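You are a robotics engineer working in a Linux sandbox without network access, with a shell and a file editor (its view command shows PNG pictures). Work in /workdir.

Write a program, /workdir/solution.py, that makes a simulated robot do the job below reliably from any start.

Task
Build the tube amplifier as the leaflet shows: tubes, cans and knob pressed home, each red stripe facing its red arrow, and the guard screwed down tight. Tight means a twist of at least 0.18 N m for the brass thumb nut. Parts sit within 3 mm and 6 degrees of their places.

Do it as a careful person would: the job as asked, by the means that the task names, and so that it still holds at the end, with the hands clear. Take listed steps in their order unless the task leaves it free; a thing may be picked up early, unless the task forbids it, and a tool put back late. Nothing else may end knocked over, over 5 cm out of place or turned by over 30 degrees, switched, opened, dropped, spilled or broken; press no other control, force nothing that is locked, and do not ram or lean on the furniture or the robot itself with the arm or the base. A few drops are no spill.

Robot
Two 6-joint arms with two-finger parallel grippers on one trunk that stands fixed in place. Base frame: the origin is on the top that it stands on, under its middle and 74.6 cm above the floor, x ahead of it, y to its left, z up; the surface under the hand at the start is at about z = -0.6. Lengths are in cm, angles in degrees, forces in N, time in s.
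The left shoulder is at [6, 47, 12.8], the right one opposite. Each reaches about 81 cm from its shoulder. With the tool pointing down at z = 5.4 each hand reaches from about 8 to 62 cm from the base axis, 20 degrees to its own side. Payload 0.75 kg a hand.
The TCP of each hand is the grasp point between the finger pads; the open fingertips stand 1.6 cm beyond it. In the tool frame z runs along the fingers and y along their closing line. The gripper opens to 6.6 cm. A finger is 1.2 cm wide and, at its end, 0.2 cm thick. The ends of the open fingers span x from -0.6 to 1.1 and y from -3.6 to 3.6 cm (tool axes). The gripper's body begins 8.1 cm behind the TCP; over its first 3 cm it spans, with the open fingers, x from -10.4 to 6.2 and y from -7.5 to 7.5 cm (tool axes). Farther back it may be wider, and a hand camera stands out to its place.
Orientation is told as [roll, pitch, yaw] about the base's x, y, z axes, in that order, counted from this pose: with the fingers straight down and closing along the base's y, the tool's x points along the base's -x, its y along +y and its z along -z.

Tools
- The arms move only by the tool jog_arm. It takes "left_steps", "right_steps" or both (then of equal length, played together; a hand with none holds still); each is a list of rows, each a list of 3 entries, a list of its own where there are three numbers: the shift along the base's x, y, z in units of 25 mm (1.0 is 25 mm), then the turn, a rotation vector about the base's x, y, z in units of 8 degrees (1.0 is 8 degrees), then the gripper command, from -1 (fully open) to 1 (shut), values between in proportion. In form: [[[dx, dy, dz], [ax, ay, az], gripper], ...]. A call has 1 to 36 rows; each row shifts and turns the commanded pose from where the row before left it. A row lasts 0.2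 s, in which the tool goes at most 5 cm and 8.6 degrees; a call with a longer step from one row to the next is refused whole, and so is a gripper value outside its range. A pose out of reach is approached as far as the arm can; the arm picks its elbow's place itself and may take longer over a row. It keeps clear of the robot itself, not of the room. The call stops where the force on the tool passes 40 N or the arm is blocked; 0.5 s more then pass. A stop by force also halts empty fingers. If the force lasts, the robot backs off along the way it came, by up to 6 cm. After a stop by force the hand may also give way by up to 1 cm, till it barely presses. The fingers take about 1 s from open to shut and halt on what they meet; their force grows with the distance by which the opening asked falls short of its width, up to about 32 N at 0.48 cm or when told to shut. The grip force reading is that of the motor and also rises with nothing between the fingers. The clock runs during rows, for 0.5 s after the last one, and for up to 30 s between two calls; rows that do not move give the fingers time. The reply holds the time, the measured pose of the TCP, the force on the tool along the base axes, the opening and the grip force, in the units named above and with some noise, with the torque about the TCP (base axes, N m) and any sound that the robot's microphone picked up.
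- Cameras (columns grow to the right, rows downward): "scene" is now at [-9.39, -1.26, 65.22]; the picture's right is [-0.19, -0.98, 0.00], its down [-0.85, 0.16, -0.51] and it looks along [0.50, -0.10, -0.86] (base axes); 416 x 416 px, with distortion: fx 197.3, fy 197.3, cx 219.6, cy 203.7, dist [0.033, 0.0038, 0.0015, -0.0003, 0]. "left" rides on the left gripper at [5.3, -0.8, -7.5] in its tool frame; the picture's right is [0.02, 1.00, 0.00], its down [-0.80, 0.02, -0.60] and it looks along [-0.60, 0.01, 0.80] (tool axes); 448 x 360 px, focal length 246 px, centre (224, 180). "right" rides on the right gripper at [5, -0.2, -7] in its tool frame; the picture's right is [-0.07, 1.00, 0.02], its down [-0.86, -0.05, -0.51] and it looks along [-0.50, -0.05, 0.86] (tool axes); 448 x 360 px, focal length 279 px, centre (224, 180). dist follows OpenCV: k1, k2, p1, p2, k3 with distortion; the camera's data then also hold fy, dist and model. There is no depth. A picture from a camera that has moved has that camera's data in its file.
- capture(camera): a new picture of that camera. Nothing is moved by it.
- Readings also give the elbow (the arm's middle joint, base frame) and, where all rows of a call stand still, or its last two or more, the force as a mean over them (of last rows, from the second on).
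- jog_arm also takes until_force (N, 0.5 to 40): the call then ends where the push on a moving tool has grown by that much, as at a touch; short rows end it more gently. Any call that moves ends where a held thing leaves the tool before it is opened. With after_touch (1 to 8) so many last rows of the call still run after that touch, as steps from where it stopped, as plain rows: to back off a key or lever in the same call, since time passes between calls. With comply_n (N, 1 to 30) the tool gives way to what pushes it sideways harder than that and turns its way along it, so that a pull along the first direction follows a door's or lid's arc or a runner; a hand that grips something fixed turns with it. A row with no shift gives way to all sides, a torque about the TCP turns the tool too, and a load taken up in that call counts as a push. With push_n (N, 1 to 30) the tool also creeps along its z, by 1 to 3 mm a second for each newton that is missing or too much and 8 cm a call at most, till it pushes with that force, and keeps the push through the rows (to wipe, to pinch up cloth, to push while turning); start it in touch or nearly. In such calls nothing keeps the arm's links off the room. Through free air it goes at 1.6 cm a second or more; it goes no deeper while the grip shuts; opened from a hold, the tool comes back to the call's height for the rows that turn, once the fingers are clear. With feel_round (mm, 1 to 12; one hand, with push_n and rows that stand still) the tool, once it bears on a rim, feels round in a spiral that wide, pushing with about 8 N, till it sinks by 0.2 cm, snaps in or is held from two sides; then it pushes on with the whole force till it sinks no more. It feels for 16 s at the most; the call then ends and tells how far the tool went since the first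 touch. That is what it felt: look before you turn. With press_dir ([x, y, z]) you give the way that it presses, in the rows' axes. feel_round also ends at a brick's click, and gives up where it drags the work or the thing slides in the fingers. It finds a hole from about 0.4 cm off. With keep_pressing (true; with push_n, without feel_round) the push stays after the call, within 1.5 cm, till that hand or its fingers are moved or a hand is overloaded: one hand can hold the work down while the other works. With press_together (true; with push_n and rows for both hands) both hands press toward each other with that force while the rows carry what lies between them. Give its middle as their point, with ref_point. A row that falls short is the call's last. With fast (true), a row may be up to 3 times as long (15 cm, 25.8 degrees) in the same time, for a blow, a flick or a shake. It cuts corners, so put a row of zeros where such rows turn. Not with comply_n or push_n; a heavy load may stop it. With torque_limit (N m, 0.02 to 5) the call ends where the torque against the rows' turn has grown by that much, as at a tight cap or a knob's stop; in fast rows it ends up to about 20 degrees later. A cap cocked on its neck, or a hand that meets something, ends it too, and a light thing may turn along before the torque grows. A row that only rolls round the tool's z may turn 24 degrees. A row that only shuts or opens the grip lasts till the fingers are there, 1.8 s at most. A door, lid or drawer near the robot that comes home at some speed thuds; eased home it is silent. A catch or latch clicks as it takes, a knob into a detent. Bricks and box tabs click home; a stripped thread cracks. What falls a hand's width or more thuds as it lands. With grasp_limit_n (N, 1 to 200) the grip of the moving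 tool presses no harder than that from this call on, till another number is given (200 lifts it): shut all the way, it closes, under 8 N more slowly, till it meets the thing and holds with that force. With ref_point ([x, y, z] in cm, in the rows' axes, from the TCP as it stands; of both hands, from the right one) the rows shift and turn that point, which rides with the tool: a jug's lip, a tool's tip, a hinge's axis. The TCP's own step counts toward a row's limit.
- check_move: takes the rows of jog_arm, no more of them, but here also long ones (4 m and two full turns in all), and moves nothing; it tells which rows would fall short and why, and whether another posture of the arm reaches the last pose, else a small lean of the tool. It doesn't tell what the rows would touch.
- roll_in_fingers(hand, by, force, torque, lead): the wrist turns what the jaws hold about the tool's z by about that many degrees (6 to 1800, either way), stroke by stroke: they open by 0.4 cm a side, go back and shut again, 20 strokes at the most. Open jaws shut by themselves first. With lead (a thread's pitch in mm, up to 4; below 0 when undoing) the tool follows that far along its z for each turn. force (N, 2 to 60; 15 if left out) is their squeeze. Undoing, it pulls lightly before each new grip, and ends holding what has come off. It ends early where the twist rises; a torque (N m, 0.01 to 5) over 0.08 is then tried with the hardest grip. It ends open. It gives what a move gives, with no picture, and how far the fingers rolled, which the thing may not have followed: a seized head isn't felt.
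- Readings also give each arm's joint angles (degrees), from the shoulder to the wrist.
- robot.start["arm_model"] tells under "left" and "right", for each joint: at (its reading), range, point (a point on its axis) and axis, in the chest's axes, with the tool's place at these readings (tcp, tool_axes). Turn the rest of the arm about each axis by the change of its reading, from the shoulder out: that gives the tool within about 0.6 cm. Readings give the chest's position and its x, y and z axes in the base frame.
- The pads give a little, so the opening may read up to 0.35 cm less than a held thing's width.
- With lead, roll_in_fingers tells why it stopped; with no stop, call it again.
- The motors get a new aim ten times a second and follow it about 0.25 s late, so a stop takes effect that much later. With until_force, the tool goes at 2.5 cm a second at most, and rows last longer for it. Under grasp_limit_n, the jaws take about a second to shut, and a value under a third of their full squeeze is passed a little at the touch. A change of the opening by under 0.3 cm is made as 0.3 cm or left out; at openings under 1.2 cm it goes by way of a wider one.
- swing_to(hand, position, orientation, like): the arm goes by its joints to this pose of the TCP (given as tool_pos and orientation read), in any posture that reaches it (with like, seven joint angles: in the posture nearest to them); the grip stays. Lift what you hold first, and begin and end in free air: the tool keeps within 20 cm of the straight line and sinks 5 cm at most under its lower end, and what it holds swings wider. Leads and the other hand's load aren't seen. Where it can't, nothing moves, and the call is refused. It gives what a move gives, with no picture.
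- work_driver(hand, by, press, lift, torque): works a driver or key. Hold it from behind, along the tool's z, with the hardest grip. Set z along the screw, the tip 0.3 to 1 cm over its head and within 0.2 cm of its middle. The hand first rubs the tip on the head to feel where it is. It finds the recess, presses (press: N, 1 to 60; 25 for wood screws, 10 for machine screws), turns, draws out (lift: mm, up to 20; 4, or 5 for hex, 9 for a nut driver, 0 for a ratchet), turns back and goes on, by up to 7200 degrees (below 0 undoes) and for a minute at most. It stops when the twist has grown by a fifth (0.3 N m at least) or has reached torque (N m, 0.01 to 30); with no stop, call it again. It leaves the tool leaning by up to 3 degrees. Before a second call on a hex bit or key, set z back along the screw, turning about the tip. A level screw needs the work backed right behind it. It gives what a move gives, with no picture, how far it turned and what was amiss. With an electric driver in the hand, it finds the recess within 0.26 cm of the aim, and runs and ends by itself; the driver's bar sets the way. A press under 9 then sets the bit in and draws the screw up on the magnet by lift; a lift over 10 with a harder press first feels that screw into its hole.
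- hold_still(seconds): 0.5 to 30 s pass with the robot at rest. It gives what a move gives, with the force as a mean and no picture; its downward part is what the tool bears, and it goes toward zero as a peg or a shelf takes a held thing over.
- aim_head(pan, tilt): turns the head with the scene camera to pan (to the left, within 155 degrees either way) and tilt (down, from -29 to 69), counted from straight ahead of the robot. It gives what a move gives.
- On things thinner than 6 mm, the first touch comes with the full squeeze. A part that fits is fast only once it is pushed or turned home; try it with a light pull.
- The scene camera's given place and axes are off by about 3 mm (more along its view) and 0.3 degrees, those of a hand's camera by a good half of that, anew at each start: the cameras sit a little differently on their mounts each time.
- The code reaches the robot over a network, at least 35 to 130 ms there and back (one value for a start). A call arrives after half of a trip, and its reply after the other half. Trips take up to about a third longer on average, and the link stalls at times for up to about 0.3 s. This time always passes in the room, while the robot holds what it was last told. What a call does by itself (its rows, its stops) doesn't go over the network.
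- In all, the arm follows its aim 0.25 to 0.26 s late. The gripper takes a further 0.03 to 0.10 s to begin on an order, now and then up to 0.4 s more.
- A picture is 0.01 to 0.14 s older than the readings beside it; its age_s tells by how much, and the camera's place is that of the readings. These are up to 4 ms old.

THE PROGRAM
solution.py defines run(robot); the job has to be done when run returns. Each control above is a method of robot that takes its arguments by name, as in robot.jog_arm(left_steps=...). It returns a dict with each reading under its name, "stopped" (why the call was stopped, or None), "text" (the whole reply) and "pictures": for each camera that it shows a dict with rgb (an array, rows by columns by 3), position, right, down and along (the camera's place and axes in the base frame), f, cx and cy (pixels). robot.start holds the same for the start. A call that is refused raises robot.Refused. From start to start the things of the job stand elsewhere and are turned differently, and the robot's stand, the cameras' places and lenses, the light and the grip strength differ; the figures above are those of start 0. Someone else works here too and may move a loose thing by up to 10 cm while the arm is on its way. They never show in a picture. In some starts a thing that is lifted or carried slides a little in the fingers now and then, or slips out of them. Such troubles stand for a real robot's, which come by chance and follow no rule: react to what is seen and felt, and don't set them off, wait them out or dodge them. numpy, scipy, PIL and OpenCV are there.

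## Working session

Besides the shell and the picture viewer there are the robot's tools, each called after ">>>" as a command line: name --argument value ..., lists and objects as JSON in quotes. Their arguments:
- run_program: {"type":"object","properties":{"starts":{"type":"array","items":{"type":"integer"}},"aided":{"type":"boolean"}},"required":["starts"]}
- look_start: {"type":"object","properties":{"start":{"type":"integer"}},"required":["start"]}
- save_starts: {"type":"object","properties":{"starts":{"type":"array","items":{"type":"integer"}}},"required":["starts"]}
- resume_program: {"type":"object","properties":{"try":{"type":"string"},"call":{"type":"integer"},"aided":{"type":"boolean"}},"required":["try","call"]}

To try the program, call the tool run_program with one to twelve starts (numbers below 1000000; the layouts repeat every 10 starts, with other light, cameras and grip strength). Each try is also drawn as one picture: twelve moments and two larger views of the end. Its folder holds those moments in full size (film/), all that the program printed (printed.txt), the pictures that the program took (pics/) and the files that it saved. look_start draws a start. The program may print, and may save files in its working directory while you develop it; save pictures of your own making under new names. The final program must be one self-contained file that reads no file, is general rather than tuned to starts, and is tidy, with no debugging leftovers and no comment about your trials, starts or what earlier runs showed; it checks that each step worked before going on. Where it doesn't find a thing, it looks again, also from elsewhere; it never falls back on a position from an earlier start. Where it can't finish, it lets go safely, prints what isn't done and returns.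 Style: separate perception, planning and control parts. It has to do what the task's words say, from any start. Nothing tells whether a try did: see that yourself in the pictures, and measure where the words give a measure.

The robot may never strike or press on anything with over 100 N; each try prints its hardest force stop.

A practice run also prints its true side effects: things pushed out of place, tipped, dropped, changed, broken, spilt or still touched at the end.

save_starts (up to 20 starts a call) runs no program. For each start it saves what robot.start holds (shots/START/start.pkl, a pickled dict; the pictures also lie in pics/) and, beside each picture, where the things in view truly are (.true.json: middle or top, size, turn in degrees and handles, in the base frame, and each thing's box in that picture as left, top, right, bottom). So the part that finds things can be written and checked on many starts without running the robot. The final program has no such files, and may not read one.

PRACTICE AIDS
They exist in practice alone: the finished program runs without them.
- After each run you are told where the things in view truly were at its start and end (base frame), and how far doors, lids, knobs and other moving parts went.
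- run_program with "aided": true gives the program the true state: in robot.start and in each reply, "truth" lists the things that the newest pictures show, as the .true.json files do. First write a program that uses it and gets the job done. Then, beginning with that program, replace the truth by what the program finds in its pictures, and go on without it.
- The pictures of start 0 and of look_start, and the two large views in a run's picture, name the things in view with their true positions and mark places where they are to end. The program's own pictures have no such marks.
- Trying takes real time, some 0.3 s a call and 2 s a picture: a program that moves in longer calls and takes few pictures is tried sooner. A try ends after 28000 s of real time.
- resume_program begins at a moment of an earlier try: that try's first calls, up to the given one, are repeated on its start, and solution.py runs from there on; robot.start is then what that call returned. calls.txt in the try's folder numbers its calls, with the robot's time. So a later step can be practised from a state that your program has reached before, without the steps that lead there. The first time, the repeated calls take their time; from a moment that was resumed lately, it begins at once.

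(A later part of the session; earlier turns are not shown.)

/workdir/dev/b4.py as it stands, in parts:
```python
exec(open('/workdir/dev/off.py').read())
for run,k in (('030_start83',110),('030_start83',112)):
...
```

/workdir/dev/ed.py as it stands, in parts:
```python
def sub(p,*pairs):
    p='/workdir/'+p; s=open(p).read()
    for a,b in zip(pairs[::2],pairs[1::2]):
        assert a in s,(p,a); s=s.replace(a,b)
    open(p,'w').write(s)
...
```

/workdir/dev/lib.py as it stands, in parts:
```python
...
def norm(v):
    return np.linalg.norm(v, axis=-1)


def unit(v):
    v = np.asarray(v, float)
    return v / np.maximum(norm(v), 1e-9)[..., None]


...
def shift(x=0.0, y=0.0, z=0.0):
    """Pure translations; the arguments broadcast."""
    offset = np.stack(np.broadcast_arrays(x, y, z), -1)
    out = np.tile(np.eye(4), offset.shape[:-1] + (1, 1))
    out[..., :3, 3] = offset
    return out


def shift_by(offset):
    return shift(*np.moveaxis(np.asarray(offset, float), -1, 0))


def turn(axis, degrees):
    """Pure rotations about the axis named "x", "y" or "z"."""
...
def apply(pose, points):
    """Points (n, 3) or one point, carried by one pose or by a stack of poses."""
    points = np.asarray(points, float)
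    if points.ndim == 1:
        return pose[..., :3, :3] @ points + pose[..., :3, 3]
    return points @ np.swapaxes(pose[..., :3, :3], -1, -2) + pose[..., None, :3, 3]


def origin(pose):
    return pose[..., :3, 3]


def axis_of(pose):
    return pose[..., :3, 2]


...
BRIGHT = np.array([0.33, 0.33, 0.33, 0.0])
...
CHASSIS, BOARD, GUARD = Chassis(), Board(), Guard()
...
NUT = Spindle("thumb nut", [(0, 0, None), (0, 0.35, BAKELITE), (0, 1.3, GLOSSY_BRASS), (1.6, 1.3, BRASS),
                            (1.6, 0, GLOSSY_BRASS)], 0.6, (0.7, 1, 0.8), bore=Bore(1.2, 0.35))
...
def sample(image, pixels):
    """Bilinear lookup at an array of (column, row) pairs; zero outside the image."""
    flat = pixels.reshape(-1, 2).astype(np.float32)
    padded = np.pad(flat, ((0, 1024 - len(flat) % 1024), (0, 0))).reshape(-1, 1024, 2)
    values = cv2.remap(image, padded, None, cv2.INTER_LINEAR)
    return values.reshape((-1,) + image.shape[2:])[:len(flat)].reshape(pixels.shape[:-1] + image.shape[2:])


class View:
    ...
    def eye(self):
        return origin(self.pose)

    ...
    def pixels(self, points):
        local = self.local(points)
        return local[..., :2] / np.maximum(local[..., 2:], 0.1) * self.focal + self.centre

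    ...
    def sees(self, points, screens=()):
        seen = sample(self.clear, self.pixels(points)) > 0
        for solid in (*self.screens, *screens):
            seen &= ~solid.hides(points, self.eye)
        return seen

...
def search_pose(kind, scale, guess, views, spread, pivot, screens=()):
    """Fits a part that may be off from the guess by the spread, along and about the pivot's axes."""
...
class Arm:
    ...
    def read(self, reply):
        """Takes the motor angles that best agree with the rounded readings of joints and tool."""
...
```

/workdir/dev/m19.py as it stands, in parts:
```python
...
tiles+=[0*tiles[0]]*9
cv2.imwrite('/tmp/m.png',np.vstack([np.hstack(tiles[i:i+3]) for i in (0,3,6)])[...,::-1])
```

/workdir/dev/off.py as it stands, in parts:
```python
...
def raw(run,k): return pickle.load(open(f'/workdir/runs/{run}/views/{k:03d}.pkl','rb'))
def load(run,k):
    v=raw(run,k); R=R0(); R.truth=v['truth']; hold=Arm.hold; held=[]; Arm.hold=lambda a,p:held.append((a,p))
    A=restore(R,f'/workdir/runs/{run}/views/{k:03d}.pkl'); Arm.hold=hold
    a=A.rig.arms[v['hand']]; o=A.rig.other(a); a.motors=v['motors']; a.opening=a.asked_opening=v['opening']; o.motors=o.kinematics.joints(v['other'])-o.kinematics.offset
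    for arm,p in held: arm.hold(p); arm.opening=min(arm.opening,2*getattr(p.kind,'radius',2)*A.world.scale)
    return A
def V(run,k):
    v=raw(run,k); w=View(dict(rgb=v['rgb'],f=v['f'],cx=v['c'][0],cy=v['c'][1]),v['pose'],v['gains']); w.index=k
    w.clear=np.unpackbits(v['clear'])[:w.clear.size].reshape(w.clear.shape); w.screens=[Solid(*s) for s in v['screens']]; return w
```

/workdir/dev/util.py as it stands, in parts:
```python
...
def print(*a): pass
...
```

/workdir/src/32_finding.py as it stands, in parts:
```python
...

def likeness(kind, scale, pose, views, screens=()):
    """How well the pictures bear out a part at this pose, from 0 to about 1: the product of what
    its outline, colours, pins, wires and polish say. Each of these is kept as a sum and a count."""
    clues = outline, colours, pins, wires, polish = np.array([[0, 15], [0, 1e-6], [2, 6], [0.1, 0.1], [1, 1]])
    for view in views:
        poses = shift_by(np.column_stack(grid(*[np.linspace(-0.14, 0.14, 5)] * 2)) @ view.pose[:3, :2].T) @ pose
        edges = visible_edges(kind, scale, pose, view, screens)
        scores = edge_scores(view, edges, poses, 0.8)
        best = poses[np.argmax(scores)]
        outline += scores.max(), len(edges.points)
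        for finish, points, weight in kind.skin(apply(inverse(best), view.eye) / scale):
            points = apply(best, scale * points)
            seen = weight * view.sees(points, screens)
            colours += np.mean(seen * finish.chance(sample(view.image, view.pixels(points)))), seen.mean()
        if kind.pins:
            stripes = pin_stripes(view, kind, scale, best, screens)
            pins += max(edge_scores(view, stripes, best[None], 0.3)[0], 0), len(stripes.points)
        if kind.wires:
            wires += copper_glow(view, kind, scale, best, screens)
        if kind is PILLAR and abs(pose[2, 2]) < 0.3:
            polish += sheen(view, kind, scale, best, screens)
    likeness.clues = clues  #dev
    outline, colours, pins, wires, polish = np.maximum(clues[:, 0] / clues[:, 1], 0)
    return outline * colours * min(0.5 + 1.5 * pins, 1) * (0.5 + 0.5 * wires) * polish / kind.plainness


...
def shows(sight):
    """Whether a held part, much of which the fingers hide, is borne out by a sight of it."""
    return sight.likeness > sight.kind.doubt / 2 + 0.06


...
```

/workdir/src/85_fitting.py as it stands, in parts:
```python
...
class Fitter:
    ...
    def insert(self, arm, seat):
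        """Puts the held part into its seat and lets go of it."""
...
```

```bash
cd /workdir && cat > /tmp/rise.py <<'E'
import glob,re,numpy as np
rows=[]
for f in sorted(glob.glob('runs/029_*/printed.txt')+glob.glob('runs/03[03]_*/printed.txt')):
    d=f.split('/')[1]
    import os
    g=[x for x in (f, f.replace('printed.txt','log.txt')) if os.path.exists(x)][-1]
    k=0; cur=[]
    for l in open(g):
        if re.match(r'\s*screw (left|right)',l):
            if cur: rows.append((d,cur))
            cur=[]
        m=re.match(r'\s*turn ',l)
        if m:
            v=[np.array(x.split(),float) for x in re.findall(r'\[([^\]]*)\]',l)]
            if len(v)>=5: cur.append((round(v[2][2]-v[1][2],2),v[4][2]))
    if cur: rows.append((d,cur))
print(len(rows))
for i in range(8):
    a=np.array([c[i] for d,c in rows if len(c)>i]); print(i,len(a),np.percentile(a[:,0],[0,5,25,50,75,100]).round(2),np.percentile(a[:,1],[0,50,95,100]))
for d,c in rows:
    if min(x[0] for x in c)<-0.25: print(d,[(float(a),float(b)) for a,b in c[:9]])
E
python3 /tmp/rise.py; ls runs/033_start85 | head -20; cat dev/util.py | head -120
```

```text
71
0 71 [-0.72 -0.27  0.    0.04  0.06  0.19] [0.   0.5  0.65 1.2 ]
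1 69 [-0.2  -0.07  0.03  0.04  0.07  0.2 ] [0.  0.5 0.5 0.5]
2 69 [-0.3  -0.11  0.01  0.04  0.06  0.16] [0.  0.4 0.5 0.7]
3 69 [-0.22 -0.11  0.03  0.05  0.07  0.17] [0.  0.3 0.5 0.6]
4 69 [-0.23 -0.16  0.    0.04  0.07  0.18] [0.  0.2 0.5 0.5]
5 69 [-0.19 -0.16  0.01  0.05  0.07  0.22] [0.  0.2 0.4 0.5]
6 69 [-0.25 -0.11  0.01  0.05  0.07  0.24] [-0.1  0.1  0.4  0.5]
7 68 [-0.31 -0.1  -0.    0.02  0.06  0.18] [-0.1 -0.   0.4  0.4]
029_start50 [(-0.07, 0.6), (0.08, 0.5), (0.02, 0.5), (-0.17, 0.6), (-0.14, 0.5), (-0.16, 0.4), (-0.09, 0.4), (0.07, 0.4), (-0.18, 0.4)]
029_start51 [(0.19, 0.5), (0.01, 0.5), (-0.06, 0.5), (0.1, 0.5), (0.01, 0.5), (-0.17, 0.5), (-0.11, 0.4), (-0.07, 0.4), (-0.18, 0.4)]
029_start64 [(-0.24, 0.7), (0.03, 0.5), (-0.3, 0.7), (0.1, 0.4), (-0.11, 0.4), (0.11, 0.4), (-0.1, 0.4), (-0.04, 0.4), (0.1, 0.3)]
029_start65 [(-0.48, 1.1), (0.13, 0.5), (0.13, 0.4), (-0.14, 0.4), (-0.01, 0.4), (0.15, 0.4), (0.05, 0.3), (0.01, 0.3), (0.01, 0.3)]
030_start74 [(0.04, 0.5), (-0.2, 0.5), (-0.2, 0.5), (0.09, 0.5), (0.04, 0.4), (0.03, 0.4), (0.12, 0.4), (0.02, 0.4), (-0.12, 0.3)]
030_start77 [(-0.72, 1.1)]
030_start79 [(0.03, 0.6), (0.06, 0.5), (0.05, 0.5), (0.05, 0.4), (0.08, 0.3), (0.07, 0.2), (0.02, 0.2), (-0.31, 0.2), (0.08, -0.0)]
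033_start71 [(0.02, 0.5), (-0.01, 0.5), (-0.15, 0.5), (0.08, 0.5), (-0.02, 0.4), (-0.02, 0.4), (-0.06, 0.4), (0.01, 0.4), (-0.27, 0.5)]
033_start84 [(-0.03, 0.5), (0.03, 0.5), (0.13, 0.5), (-0.03, 0.4), (0.07, 0.4), (-0.16, 0.4), (0.0, 0.4), (0.07, 0.4), (0.0, 0.3)]
033_start85 [(-0.62, 1.2)]
033_start86 [(-0.3, 0.5), (0.2, 0.3), (-0.1, 0.2), (0.12, 0.1), (-0.23, 0.1), (-0.08, 0.0), (0.24, -0.1), (0.03, -0.1), (-0.15, -0.1)]
calls.txt
film
film.png
log.txt
pics
printed.txt
shown
solution.py
views
import pickle, time, os, traceback
np.set_printoptions(precision=2, suppress=True, linewidth=200)
_LOG = []
def log(*a):
    with open('log.txt', 'a') as f: f.write(' '.join(map(str, a)) + '\n')
def print(*a): pass
class Spy:
    """records the replies of the robot"""
    def __init__(s, robot):
        s._r = robot; s.start = robot.start; s.Refused = robot.Refused; s.truth = {}; s.n = 0; s.clock = 0; s.ch = next((t for t in robot.start.get('truth') or [] if t['name'] == 'amplifier chassis'), dict(centre=[0, 0, 0], foot_top_z=[0, 0], yaw=0))
        s._note(robot.start)
    def _note(s, r):
        if r.get('truth'): s.truth = r['truth']
        s.clock = r.get('clock', s.clock)
    def __getattr__(s, name):
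        def call(**kw):
            r = getattr(s._r, name)(**kw); s.n += 1; s._note(r)
            known = ('stops so far', 'clock', 'left_', 'right_', 'chest', 'head pan', 'taken', 'heard: snap', 'left joints allow', 'right joints allow', 'every row')
            extra = [l for l in r['text'].split('\n') if not l.startswith(known)]
            if 'snap' in str(r.get('heard')) or 'heard: snap' in r['text']: log('   # snap', s.n, name, r.get('heard'))
            if extra and name != 'check_move': log('   #', s.n, name, s.clock, ' | '.join(extra)[:260])
            if name == 'check_move' and 'short' in r['text']: log('   #', s.n, 'check', len(list(kw.values())[0]), r['text'][:330].replace('\n', '|'))
            if s.clock > CAP[0]: raise RuntimeError('time cap')
            return r
        return call
CAP = [4800]
def true_things(robot, name): return [t for t in robot.truth if t['name'] == name]
def keep(view, tag, **kw):
    os.makedirs('views', exist_ok=True)
    pickle.dump(dict(rgb=view.rgb, pose=view.pose, f=view.focal, c=view.centre + .5, clear=np.packbits(view.clear), tag=tag, **kw), open(f'views/{len(_LOG):03d}.pkl', 'wb'))
    _LOG.append(dict(hand=kw['hand'])); return len(_LOG) - 1
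TAG = ['']; RIG = []; _SHOWN = []
_look = Lookout.look
def _spy_look(self, arm):
    v = _look(self, arm); o = self.rig.other(arm); RIG[:] = [self.rig]; W = self.world
    v.index = keep(v, TAG[0], hand=arm.hand, foot=arm.kinematics.foot, offset=arm.kinematics.offset, motors=arm.motors, tool=arm.pose, other=o.pose, gains=arm.colour_gains, opening=arm.opening, clock=arm.robot.clock, call=arm.robot.n, truth=arm.robot.truth,
                   chassis=W.chassis, board=W.board, scale=W.scale, parts=[(p.kind.name, p.pose, bool(p.seat), p is arm.load, p is o.load) for p in W.parts], screens=[(s.pose, s.half, s.round) for s in v.screens]); return v
Lookout.look = _spy_look
def show(view, kind, pose, text=''):
    W = RIG[0].world; im = cv2.resize(view.rgb, None, fx=2, fy=2, interpolation=cv2.INTER_CUBIC)
    for k, p in zip(*((kind, pose) if isinstance(kind, list) else ([kind], [pose]))):
        for q in view.pixels(apply(p, visible_edges(k, W.scale, p, view).points)): cv2.circle(im, tuple(((q + .5) * 32 - 8).astype(int).tolist()), 22, (255, 0, 255), -1, cv2.LINE_AA, 4)
    cv2.putText(im, f'{view.index} {_LOG[view.index]["hand"]} {TAG[0]} {text}', (4, 26), 0, .9, (255, 255, 0), 2)
    os.makedirs('shown', exist_ok=True); cv2.imwrite(f'shown/{len(_SHOWN):03d}.jpg', im[..., ::-1]); _SHOWN.append(1)
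def rel(arm, goal):
    d = untwist(inverse(goal) @ arm.load.pose); R = goal[:3,:3]
    return np.r_[R @ d[:3], R @ d[3:]]
def desc(g): return f'{angle_between(axis_of(g),-Z):.0f}@{apply(g,[.3,0,.6]).round(1).tolist()}'.replace(' ','')
NAMES={'can':'capacitor can','large tube':'large vacuum tube','small tube':'small vacuum tube','knob':'volume knob','pillar':'guard pillar','thumb nut':'brass thumb nut','guard':'tube guard'}
def _true(robot, kind, pose):
    W = RIG[0].world; ch = true_things(robot, 'amplifier chassis')
    if ch: robot.ch = ch[0]
    off = origin(W.chassis) - [*robot.ch['centre'][:2], robot.ch['foot_top_z'][0] + W.scale * CHASSIS.HEIGHT]
    c = apply(pose, W.scale * Z * (.25 if kind is GUARD else (kind.length + kind.bottom) / 2))
    t = min(true_things(robot, NAMES[kind.name]), key=lambda t: norm(t['centre'] + off - c), default=None)
    return (c, t['centre'] + off, t) if t else (c, c * np.nan, dict(tilt=np.nan, yaw=np.nan))
def true_chassis(robot):
    W = RIG[0].world; ch = true_things(robot, 'amplifier chassis')
    if ch: robot.ch = ch[0]
    return f"C{robot.ch['centre'][:2]} {robot.ch['yaw']} W{origin(W.chassis).round(1)} {heading(W.chassis[:3, 0]):.1f}"
def true_error(arm, pose):
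    c, tc, t = _true(arm.robot, arm.load.kind, pose)
    return np.r_[(c - tc) @ arm.pose[:3, :3], angle_between(axis_of(pose), Z) - t['tilt']].round(1)
def true_state(robot, part):
    W = RIG[0].world; c, tc, t = _true(robot, part.kind, part.pose)
    home = min((_true(robot, part.kind, W.seat_pose(s))[0] for s in SEATS if s.kind is part.kind), key=lambda h: norm(h - c))
    return '' if np.isnan(tc[0]) else f"T{(tc - home).round(1)} t{t['tilt']} y{wrap(t['yaw'] - robot.ch['yaw']):.0f}"
def joint_state(arm):
    tau = arm.kinematics.jacobian(arm.motors).T @ np.r_[np.array(arm.reply[arm.hand + '_force']) / 100, arm.torque]
    if arm.strain is None: return ''
    return f"{(arm.aim(arm.course, arm.sense) + arm.strain - arm.aim(arm.q, 0))[[1, 2, 4]].round(1)} {(-tau / arm.STIFFNESS)[[1, 2, 4]].round(1)}"
def guarded(f):
    def run(robot):
        try: f(Spy(robot))
        except Exception: log(traceback.format_exc()); print(traceback.format_exc()[-200:])
        import resource; log('rss', resource.getrusage(0).ru_maxrss // 1000, 'cpu', round(time.process_time()))
    return run
def restore(robot, path):
    """the assembly as it stood when a saved view was taken"""
    v = pickle.load(open(path, 'rb')); K = {k.name: k for k in (CAN, LARGE_TUBE, SMALL_TUBE, KNOB, PILLAR, NUT, GUARD)}
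    first = pickle.load(open(os.path.dirname(path) + '/../model.pkl' if os.path.exists(os.path.dirname(path) + '/../model.pkl') else '/workdir/shots/0/start.pkl', 'rb'))
    robot.start = dict(robot.start, arm_model=first['arm_model'], pictures={})
    if 'left_opening' not in robot.start: robot.start.update({k: x for k, x in robot.hold_still(seconds=.5).items() if k != 'pictures'})
    robot.ch = next((t for t in v['truth'] if t['name'] == 'amplifier chassis'), robot.ch)
    A = Assembly(robot); W = A.world = A.rig.world = A.lookout.world = World(v['scale'], v['chassis'], v['board']); RIG[:] = [A.rig]
    k = int(path[-7:-4])
    for arm in A.rig.arms.values():
        u = next(u for u in (pickle.load(open(path[:-7] + f'{j:03d}.pkl', 'rb')) for j in range(k, -1, -1)) if u['hand'] == arm.hand)
        arm.kinematics.offset = wrap(arm.kinematics.joints(u['tool']) - u['motors']); arm.mount = inverse(u['tool']) @ u['pose']; arm.colour_gains = u['gains']
        if 'foot' in u: arm.kinematics.foot, arm.kinematics.offset = u['foot'], u['offset']
    for name, pose, seated, mine, others in v['parts']:
        p = Part(K[name], pose); W.parts.append(p)
        if seated: p.seat, p.home = min((s for s in SEATS if s.kind is p.kind), key=lambda s: norm(origin(W.seat_pose(s) - pose))), True
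        arm = A.rig.arms[v['hand']]
        for a in [arm] * mine + [A.rig.other(arm)] * others: a.hold(p); a.asked_opening = 0.0
    A.lookout.calibration = Calibration(A.rig.arms, W)
    A.handler = Handler(A.rig, A.lookout, Planner(list(A.rig.arms.values()), W)); A.fitter = Fitter(A.handler)
    return A
```

```bash
cd /workdir && cat > /tmp/nt.py <<'E'
import glob,pickle,collections
for d in sorted(glob.glob('runs/0[23]*')):
    vs=sorted(glob.glob(d+'/views/*.pkl'))
    seen=collections.defaultdict(list)
    for f in vs[::1]:
        try: v=pickle.load(open(f,'rb'))
        except Exception: continue
        if not (v['tag'].startswith('thumb') or v['tag'] in('survey','knob')): continue
        for t in v.get('truth') or []:
            if t['name'] in('brass thumb nut','volume knob') and t['tilt']>60: seen[t['name'][:5],round(t['tilt']/90)].append(int(f[-7:-4]))
    if seen: print(d,{k:(x[0],x[-1],len(x)) for k,x in seen.items()})
E
time python3 /tmp/nt.py; cat src/30_vision.py | head -110
```

```text
runs/023_start28 {('brass', 2): (288, 313, 26)}
runs/033_start85 {('brass', 2): (160, 209, 50)}
# ======================================================================================
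# Perception: pictures and the fitting of shapes to their edges
# ======================================================================================

def camera_pose(picture):
    pose = shift_by(picture["position"])
    axes = np.column_stack([picture["right"], picture["down"], picture["along"]])
    pose[:3, :3] = Rotation.from_matrix(axes).as_matrix()
    return pose


def sample(image, pixels):
    """Bilinear lookup at an array of (column, row) pairs; zero outside the image."""
    flat = pixels.reshape(-1, 2).astype(np.float32)
    padded = np.pad(flat, ((0, 1024 - len(flat) % 1024), (0, 0))).reshape(-1, 1024, 2)
    values = cv2.remap(image, padded, None, cv2.INTER_LINEAR)
    return values.reshape((-1,) + image.shape[2:])[:len(flat)].reshape(pixels.shape[:-1] + image.shape[2:])


class View:
    """A picture without distortion, its camera's pose, and which of its pixels show the work."""

    def __init__(self, picture, pose, gains=1.0):
        self.pose = pose
        self.focal = picture["f"]
        self.centre = np.array([picture["cx"], picture["cy"]]) - 0.5
        rgb = np.ascontiguousarray(picture["rgb"])
        if "dist" in picture:
            lens = np.array([[self.focal, 0, self.centre[0]],
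                             [0, picture.get("fy", self.focal), self.centre[1]], [0, 0, 1]])
            ideal = np.array([[self.focal, 0, self.centre[0]], [0, self.focal, self.centre[1]], [0, 0, 1]])
            maps = cv2.initUndistortRectifyMap(lens, np.asarray(picture["dist"], float), None, ideal,
                                               rgb.shape[1::-1], cv2.CV_32FC1)
            rgb = cv2.remap(rgb, *maps, cv2.INTER_CUBIC)
        self.rgb = rgb
        smooth = cv2.GaussianBlur(np.minimum(rgb * gains, 250 * np.min(gains)).astype(np.float32), (0, 0), 0.7)
        self.image = np.dstack([smooth, np.ptp(smooth, axis=2)])
        self.clear = np.zeros(rgb.shape[:2], np.uint8)
        self.clear[3:-3, 3:-3] = 1
        self.screens = []

    @property
    def eye(self):
        return origin(self.pose)

    def local(self, points):
        return (points - self.eye) @ self.pose[:3, :3]

    def pixels(self, points):
        local = self.local(points)
        return local[..., :2] / np.maximum(local[..., 2:], 0.1) * self.focal + self.centre

    def rays(self, pixels):
        flat = (pixels - self.centre) / self.focal
        return np.concatenate([flat, np.ones_like(flat[..., :1])], -1) @ self.pose[:3, :3].T

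    def on_level(self, pixels, height):
        rays = self.rays(np.asarray(pixels, float))
        return self.eye + rays * (height - self.eye[2]) / np.minimum(rays[..., 2:], -1e-3)

    def blank(self, corners, border):
        """Marks what the hull of these corners covers as not showing the work."""
        hull = cv2.convexHull(np.clip(self.pixels(corners), -5000, 5000).astype(np.int32))
        cv2.fillConvexPoly(self.clear, hull, 0)
        cv2.polylines(self.clear, [hull], True, 0, 2 * border + 1)

    def sees(self, points, screens=()):
        seen = sample(self.clear, self.pixels(points)) > 0
        for solid in (*self.screens, *screens):
            seen &= ~solid.hides(points, self.eye)
        return seen

    @lru_cache(maxsize=12)
    def slopes(self, blur):
        """How the picture, smoothed by `blur` pixels, changes to the right and downward."""
        smooth = cv2.GaussianBlur(self.image, (0, 0), blur)
        return [cv2.Sobel(smooth, cv2.CV_32F, *order, scale=np.hypot(blur, 1) / 8) * self.clear[..., None]
                for order in ((1, 0), (0, 1))]

    @lru_cache(maxsize=48)
    def presence(self, finish):
        """For each pixel, how surely it shows a small thing of this finish."""
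        rgb = self.image[..., :3]
        backdrop = cv2.medianBlur(np.minimum(rgb[::4, ::4], 255).astype(np.uint8), 27)
        unlike = norm(rgb - cv2.resize(backdrop, self.clear.shape[::-1]))
        shown = finish.chance(rgb) * np.tanh(cv2.GaussianBlur(unlike, (0, 0), 3) / 14) ** 2 * self.clear
        return cv2.GaussianBlur(shown, (0, 0), 2)

    def normals(self, pose, edges):
        """Pixels of the edges of a shape at one pose or many, and their outward unit normals."""
        pixels = self.pixels(apply(pose, edges.points))
        along = self.pixels(apply(pose, edges.points + 0.01 * edges.tangents)) - pixels
        out = self.pixels(apply(pose, edges.points + 0.01 * edges.outward)) - pixels
        normals = unit(along[..., ::-1] * [-1, 1])
        return pixels, normals * np.where(dot(normals, out) < 0, -1, 1)[..., None]


def visible_edges(shape, scale, pose, view, screens=()):
    """The edges of a shape that the view should show, in the shape's frame and at its scale."""
    edges = shape.edges(apply(inverse(pose), view.eye) / scale)
    edges = edges._replace(points=edges.points * scale)
    screens = [*screens, *(solid.scaled(scale).moved(pose).grown(0.15) for solid in shape.screens())]
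    return choose(edges, view.sees(apply(pose, edges.points), screens))


def edge_strength(change, colour):
    """How well changes of colour across edges agree with what is expected there."""
    return np.where(colour.any(-1), dot(change, colour), norm(change) / np.sqrt(3))


real	0m28.772s
user	0m1.737s
sys	0m2.796s
```

```bash
cd /workdir && cat > dev/nb.py <<'E'
"""crops of loose nuts in close views, fitted near the truth"""
exec(open('/workdir/dev/off.py').read())
import glob
out=[]
runs=['033_start85','023_start28']+[os.path.basename(d) for d in sorted(glob.glob('/workdir/runs/033_*')+glob.glob('/workdir/runs/030_*')) if not d.endswith('033_start85')]
for run in runs:
    n=len(glob.glob(f'/workdir/runs/{run}/views/*.pkl')); ch=None
    for k in range(n):
        v=raw(run,k)
        ch=next((t for t in v['truth'] if t['name']=='amplifier chassis'),ch)
        if not v['tag'].startswith('thumb') or any(p[3] or p[4] for p in v['parts']) or v['opening']<6: continue
        s=v['scale']; off=origin(v['chassis'])-[*ch['centre'][:2],ch['foot_top_z'][0]+s*CHASSIS.HEIGHT]
        w=None
        for t in v['truth']:
            if t['name']!='brass thumb nut': continue
            c=np.array(t['centre'])+off
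            if norm(c-origin(v['pose']))>36: continue
            w=w or V(run,k)
            if not w.sees(c[None]+np.array([[0,0,0],[1.5,0,0],[-1.5,0,0],[0,1.5,0],[0,-1.5,0]])).all(): continue
            up=t['tilt']>120
            g=shift_by(c)@turn('x',180*up)@shift(z=-s*.8)
            f=search_pose(NUT,s,g,[w],[.35,.35,.05,1,1,.01],np.eye(4))
            if f.support>.4: out.append((run,k,bool(up),s,f.pose,float(norm(c-w.eye)),c[2]))
pickle.dump(out,open('/tmp/nb.pkl','wb')); print(len(out),sum(o[2] for o in out))
E
time python3 dev/nb.py
cat > /tmp/nb2.py <<'E'
exec(open('/workdir/dev/off.py').read())
out=pickle.load(open('/tmp/nb.pkl','rb'))
ups=[o for o in out if o[2]]; dn=[o for o in out if not o[2]]
rng=np.random.default_rng(0); sel=ups[:24]+[dn[i] for i in rng.permutation(len(dn))[:72-len(ups[:24])]]
tiles=[]
for run,k,up,s,pose,d,z in sel:
    w=V(run,k); c=w.pixels(apply(pose,s*.8*Z)); r=2.0*w.focal/d
    M=np.array([[55/r,0,55-c[0]*55/r],[0,55/r,55-c[1]*55/r]]); t=cv2.warpAffine(w.rgb,M,(110,110),flags=cv2.INTER_CUBIC)
    cv2.putText(t,f'{run[-2:]}/{k} {"U" if up else ""} {d:.0f}',(1,10),0,.35,(255,0,255),1); tiles.append(t)
im=np.vstack([np.hstack(tiles[i:i+12]) for i in range(0,72,12)]); cv2.imwrite('/tmp/m.png',im[...,::-1])
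E
python3 /tmp/nb2.py
```

```text
376 10
real	0m23.660s
user	0m21.023s
sys	0m2.003s
```

View /tmp/m.png

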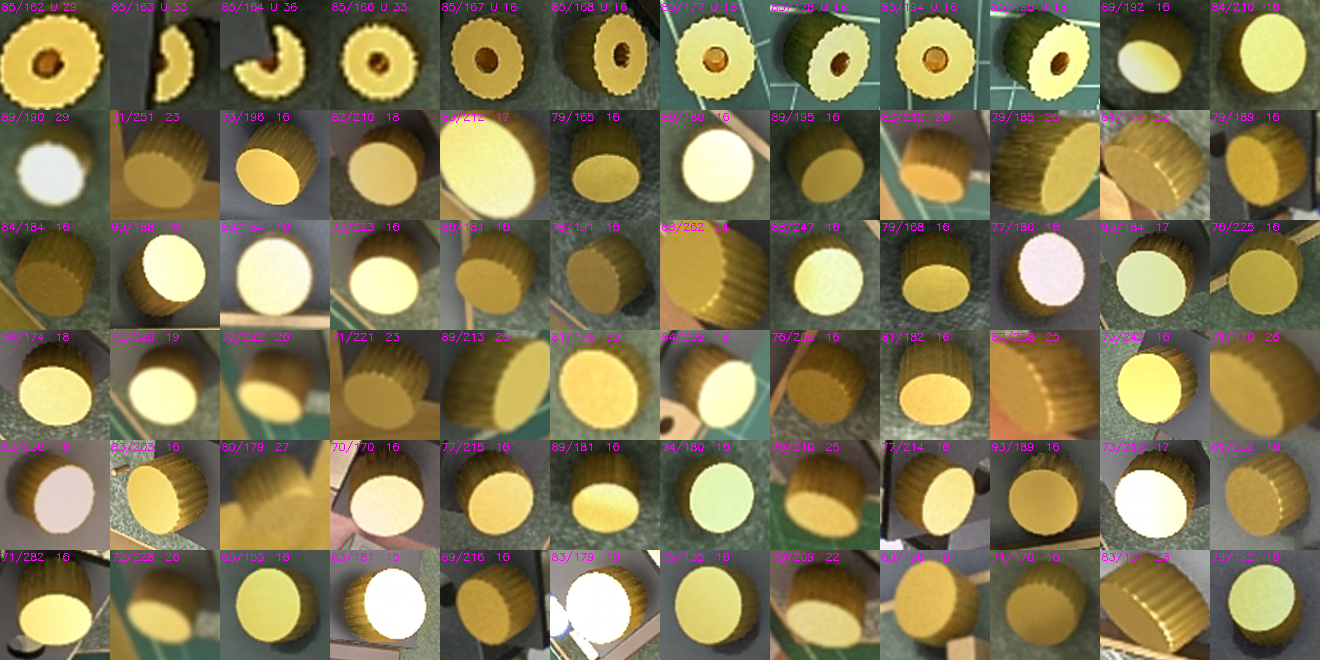

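```bash
cd /workdir && cat > /tmp/e1.py <<'E'
import sys; sys.path.insert(0,'/workdir/dev')
from ed import *
sub('src/32_finding.py','''def likeness(kind, scale, pose, views, screens=()):''','''def bore_shade(view, kind, scale, pose, screens):
    """Whether the end that faces the camera is dark in its middle just if it has the bore, and how well it shows."""
    facing_up = axis_of(pose) @ unit(view.eye - origin(pose))
    face = pose @ shift(z=scale * kind.length * (facing_up > 0)) @ turn("z", np.arange(0, 360, 30))
    points = apply(face, scale * kind.bore.radius * np.outer([0.2, 0.5, 0.8, 1.7, 2.2], X))
    brightness = sample(view.image, view.pixels(points)) @ BRIGHT + 1
    shade = np.clip(4 * (0.95 - np.median(brightness[:, :3].min(1) / brightness[:, 3:].mean(1))), 0, 1)
    bore_shade.raw = np.median(brightness[:, :3].min(1) / brightness[:, 3:].mean(1))  #dev
    shown = max(abs(facing_up) - 0.25, 0) * view.sees(points.reshape(-1, 3), screens).all()
    return np.array([1 - shade if facing_up > 0 else shade, 1]) * shown


def likeness(kind, scale, pose, views, screens=()):''')
E
python3 /tmp/e1.py; ./build.sh dev/util.py dev/e13.py
cat > /tmp/nb3.py <<'E'
exec(open('/workdir/dev/off.py').read())
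out=pickle.load(open('/tmp/nb.pkl','rb'))
R=[]
for run,k,up,s,pose,d,z in out:
    w=V(run,k); c=bore_shade(w,NUT,s,pose,[]); R.append((up,d,bore_shade.raw,c[1]))
    if up or bore_shade.raw<.9: print(run,k,up,round(d),round(bore_shade.raw,2),c)
R=np.array(R); print(np.percentile(R[R[:,0]==0,2],[0,1,5,50,100]))
E
python3 /tmp/nb3.py
```

```text
033_start85 162 True 29 0.43 [0.69 0.69]
033_start85 163 True 33 0.4 [0.64 0.64]
033_start85 164 True 36 0.34 [0.67 0.67]
033_start85 166 True 33 0.37 [0.65 0.65]
033_start85 167 True 16 0.33 [0.65 0.65]
033_start85 168 True 16 0.24 [0.44 0.44]
033_start85 177 True 16 0.6 [0.73 0.73]
033_start85 178 True 16 0.22 [0.44 0.44]
033_start85 194 True 16 0.62 [0.73 0.73]
033_start85 195 True 16 0.24 [0.44 0.44]
[0.94 0.96 0.99 1.   1.02]
```

```bash
cd /workdir && cat src/80_handling.py
```

```text
# ======================================================================================
# Control: picking up, passing on and setting down
# ======================================================================================

class Handler:
    """Gets a part into a hand that holds it fit for its seat."""

    def __init__(self, rig, lookout, planner):
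        self.rig, self.lookout, self.planner, self.world = rig, lookout, planner, rig.world
        self.misses = []     # tool poses at which the fingers did not get hold of a part

    def approach(self, pick):
        """Takes the open hand in front of a part and looks whether it is still there."""
        _, part, arm, grip, opening = pick
        arm.asked_opening = min(opening, FULL_OPENING)
        self.rig.reach(arm, part.pose @ grip @ Planner.BACK_OFF)
        view, screens, point = self.lookout.look(arm), self.world.screens(part), origin(part.pose @ grip)
        pivot = inverse(part.pose) @ frame(point, point - view.eye, view.pose[:3, 0])
        pose = search_pose(part.kind, self.world.scale, part.pose, [view], [0.2, 0.2, 0.05, 0.5, 0.5, 2], pivot,
                           screens).pose
        seen = likeness(part.kind, self.world.scale, pose, [view], screens) > part.kind.doubt * 0.6
        log("  take: off", untwist(inverse(part.pose @ grip) @ pose @ grip), round(likeness(part.kind, self.world.scale, pose, [view], screens), 2))  #dev
        show(view, part.kind, pose, "take")  #dev
        if seen:
            part.pose = pose
        return seen

    def grasp(self, pick):
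        _, part, arm, grip, _ = pick
        tool = part.pose @ grip
        self.misses.append(tool)
        arm.glide(tool @ shift(z=-2.6), speed=1.5, rest=2)
        arm.settle(tool @ shift(z=-2.6), tolerance=0.12, tries=2)
        arm.glide(tool, speed=0.6, rest=2)
        arm.settle(tool, tolerance=0.2, tries=1 if norm(origin(arm.pose - tool)) > 0.5 else 0)
        log("  at", untwist(inverse(tool) @ arm.pose))  #dev
        if norm(origin(arm.pose - tool)) > 0.7:
            arm.back_off()
            raise Setback(f"the fingers did not get round the {part.kind.name}")
        arm.set_opening(0.0)
        log("  shut", arm.opening, arm.reply[arm.hand + "_grip_force"])  #dev
        if abs(arm.opening + 0.2 - self.planner.grips(part.kind).widths.mean()) > 0.5:
            self.let_go(arm, pick.opening)
            raise Setback(f"the fingers did not shut on the {part.kind.name}")
        self.misses.pop()
        part.pose = squared_up(part.kind, part.pose, arm.pose)
        arm.hold(part)

    def let_go(self, arm, opening=None):
        arm.relax()
        arm.load = None
        arm.set_opening(opening or arm.opening + 1.1, grasp_limit_n=200)
        arm.back_off()

    def choose(self, seat):
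        """The loose part that is easiest to bring to the seat, confirmed by a close look. One that is in
        the way on the chassis comes first."""
        def rank(part):
            return not self.world.is_on_chassis(part), cheapest(self.picks(part, seat)).cost

        for _ in range(4):
            if self.lookout.outdated or not self.world.loose(seat.kind):
                self.lookout.find_parts()
            part = min(self.world.loose(seat.kind), key=rank, default=None)
            if part and self.lookout.confirm(part):
                return part
            if part:
                self.lookout.search_near(part)
        raise Setback(f"no {seat.kind.name} was found")

    def picks(self, part, seat):
        """Ways to pick a part up, the best one first; those like an earlier miss come later."""
        def cost(pick):
            unlike = [norm(untwist(inverse(miss) @ part.pose @ pick.grip) / [2, 2, 2, 20, 20, 20]) for miss in self.misses]
            return pick.cost + 2 * np.exp(-np.square(unlike)).sum()

        picks = self.planner.picks(part, self.planner.prospects(part, seat))
        return sorted((pick._replace(cost=cost(pick)) for pick in picks), key=lambda pick: pick.cost)

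    def is_admitted(self, pick):
        """Sets the fingers for a pick, and asks whether the robot lets the hand come so near its own body."""
        _, part, arm, grip, opening = pick
        self.rig.park(self.rig.other(arm))
        if arm.asked_opening != min(opening, FULL_OPENING):
            arm.set_opening(min(opening, FULL_OPENING))
        return arm.admits(arm.kinematics.joints(part.pose @ grip @ [Planner.BACK_OFF, np.eye(4)]))

    def pick_up(self, seat):
        """Lifts a part for the seat; returns the arm that holds it."""
        for last_try in (False, True):
            part = self.choose(seat)
            pick = next(filter(self.is_admitted, self.picks(part, seat)[:150]), None)
            if not pick:
                raise Setback(f"no hand can get at the {part.kind.name}")
            log("  pick", round(pick.cost, 1), pick.arm.hand, desc(pick.grip), round(pick.opening, 1), origin(part.pose))  #dev
            if self.approach(pick) or last_try:
                break
        self.grasp(pick)
        pick.arm.glide(shift(z=3) @ pick.arm.pose)
        return pick.arm

    def pass_on(self, giver, handover):
        """Hands the part to the other arm, which is returned."""
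        part, taker = giver.load, self.rig.other(giver)
        log("  pass", round(handover.cost, 1), desc(handover.grip), origin(handover.meeting))  #dev
        self.rig.park(taker)
        self.rig.reach(giver, handover.meeting @ giver.grip)
        self.lookout.measure_hold(giver, self.lookout.watch(giver))
        pick = Pick(0, part, taker, handover.grip, giver.opening + 1.6)
        self.approach(pick)
        self.grasp(pick)
        self.let_go(giver)
        self.rig.park(giver)
        return taker

    def present(self, arm, sides, shunned):
        """Shows the held part to the other hand from one of these sides of the tool, away from the shunned
        places, and measures it. Returns that side and the views, which are none if it did not show."""
        showing = self.planner.showing(arm, sides, shunned)
        if showing.pose is not None:
            self.rig.park(self.rig.other(arm))
            self.rig.reach(arm, showing.pose @ arm.grip)
        side = max(sides, key=lambda side: arm.pose[2, :3] @ side)
        views = self.lookout.watch(arm, [side])
        measured = self.lookout.measure_hold(arm, views)
        return side, measured and {*measured, views[-1]}

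    def find_stripe(self, arm):
        """Turns a keyed part till its stripe faces a camera, and reads it till two readings agree. A mere
        glimpse of red is followed up only where the part has not been seen to be blank."""
        part, sides, shunned, stripes, blanks = arm.load, [Y, -Y], [], [], []
        for _ in range(10):
            side, views = self.present(arm, sides, shunned[-2:])
            shunned.append(origin(arm.pose))
            squareness = self.lookout.read_stripe(part, views)
            arm.hold(part)
            if squareness > 0.75:
                stripes.append(arm.grip[0, :3])
                agreeing = [bearing for bearing in heading(stripes @ arm.grip[:3, :3].T) if abs(bearing) < 2.5]
                log("    readings", heading(stripes @ arm.grip[:3, :3].T))  #dev
                if len(agreeing) > 1:
                    part.pose = part.pose @ turn("z", np.mean(agreeing))
                    return arm.hold(part)
            elif squareness < 0.25 and len(views) > 1:
                blanks.append(side)
            around = (inverse(arm.grip) @ turn("z", np.arange(0, 360, 15)))[:, :3, 0]
            searched = np.max([-np.ones(len(around))] + [around @ blank for blank in blanks], 0)
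            glimpsed = squareness >= 0.25 or part.oriented and searched[0] < 0.7
            sides = [around[0 if glimpsed else np.argmin(searched)]]
        raise Setback(f"the stripe of the {part.kind.name} in the {arm.hand} hand could not be read")

    def examine(self, arm):
        """Measures how the part sits in the fingers. That a slender one has swung between them shows
        best along their closing line."""
        if arm.load.kind.keyed:
            self.find_stripe(arm)
        if arm.load.kind.slender:
            shunned = []
            while len(shunned) < 3 and len(self.present(arm, [Y, -Y], shunned)[1]) < 2:
                shunned.append(origin(arm.pose))
        else:
            self.lookout.measure_hold(arm, self.lookout.watch(arm))

    def set_down(self, arm, pose):
        log("  set down", origin(pose))  #dev
        self.rig.park(self.rig.other(arm))
        self.rig.reach(arm, shift(z=2.5) @ pose @ arm.grip)
        arm.glide(shift(z=0.8) @ pose @ arm.grip, rest=2)
        arm.dip(origin(arm.load.pose - pose)[2] + 0.4, 3)
        self.let_go(arm)

    def empty_hands(self):
        """Sets down what is held. A part that can only lie on its side may have to change hands for it."""
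        arm = self.rig.holder()
        for _ in range(3 if arm else 0):
            place = cheapest(self.planner.resting_places(arm))
            if place.pose is not None:
                return self.set_down(arm, place.pose)
            lengthwise = np.abs(axis_of(self.planner.grips(arm.load.kind).poses)[..., 2])
            handover = self.planner.handover(arm, self.rig.other(arm), 10 * lengthwise)
            if np.isinf(handover.cost):
                break
            arm = self.pass_on(arm, handover)
        if arm:
            raise Setback(f"there is no room to set the {arm.load.kind.name} down")

    def bring(self, seat):
        """Returns an arm that holds a part so that it can put it into the seat."""
        for regrips in range(6):
            arm = self.rig.holder() or self.pick_up(seat)
            if np.isfinite(self.planner.seating(arm, seat).cost):
                self.examine(arm)
            seating = self.planner.seating(arm, seat)
            log("  seating cost", round(seating.cost, 1))  #dev
            if seating.cost < 2.5 + regrips ** 2:
                return arm
            prospects = self.planner.prospects(arm.load, seat)
            handover = self.planner.handover(arm, self.rig.other(arm), prospects[self.rig.other(arm)])
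            options = [seating, handover]
            if arm.load.kind.squat or np.isinf(cheapest(options).cost):
                options.append(self.planner.setting_down(arm, prospects))
            best = cheapest(options)
            if np.isinf(best.cost):
                break
            if best is seating:
                return arm
            if best is handover:
                self.pass_on(arm, handover)
            else:
                self.set_down(arm, best.pose)
        raise Setback(f"no hold was found for the {seat.name}")
```

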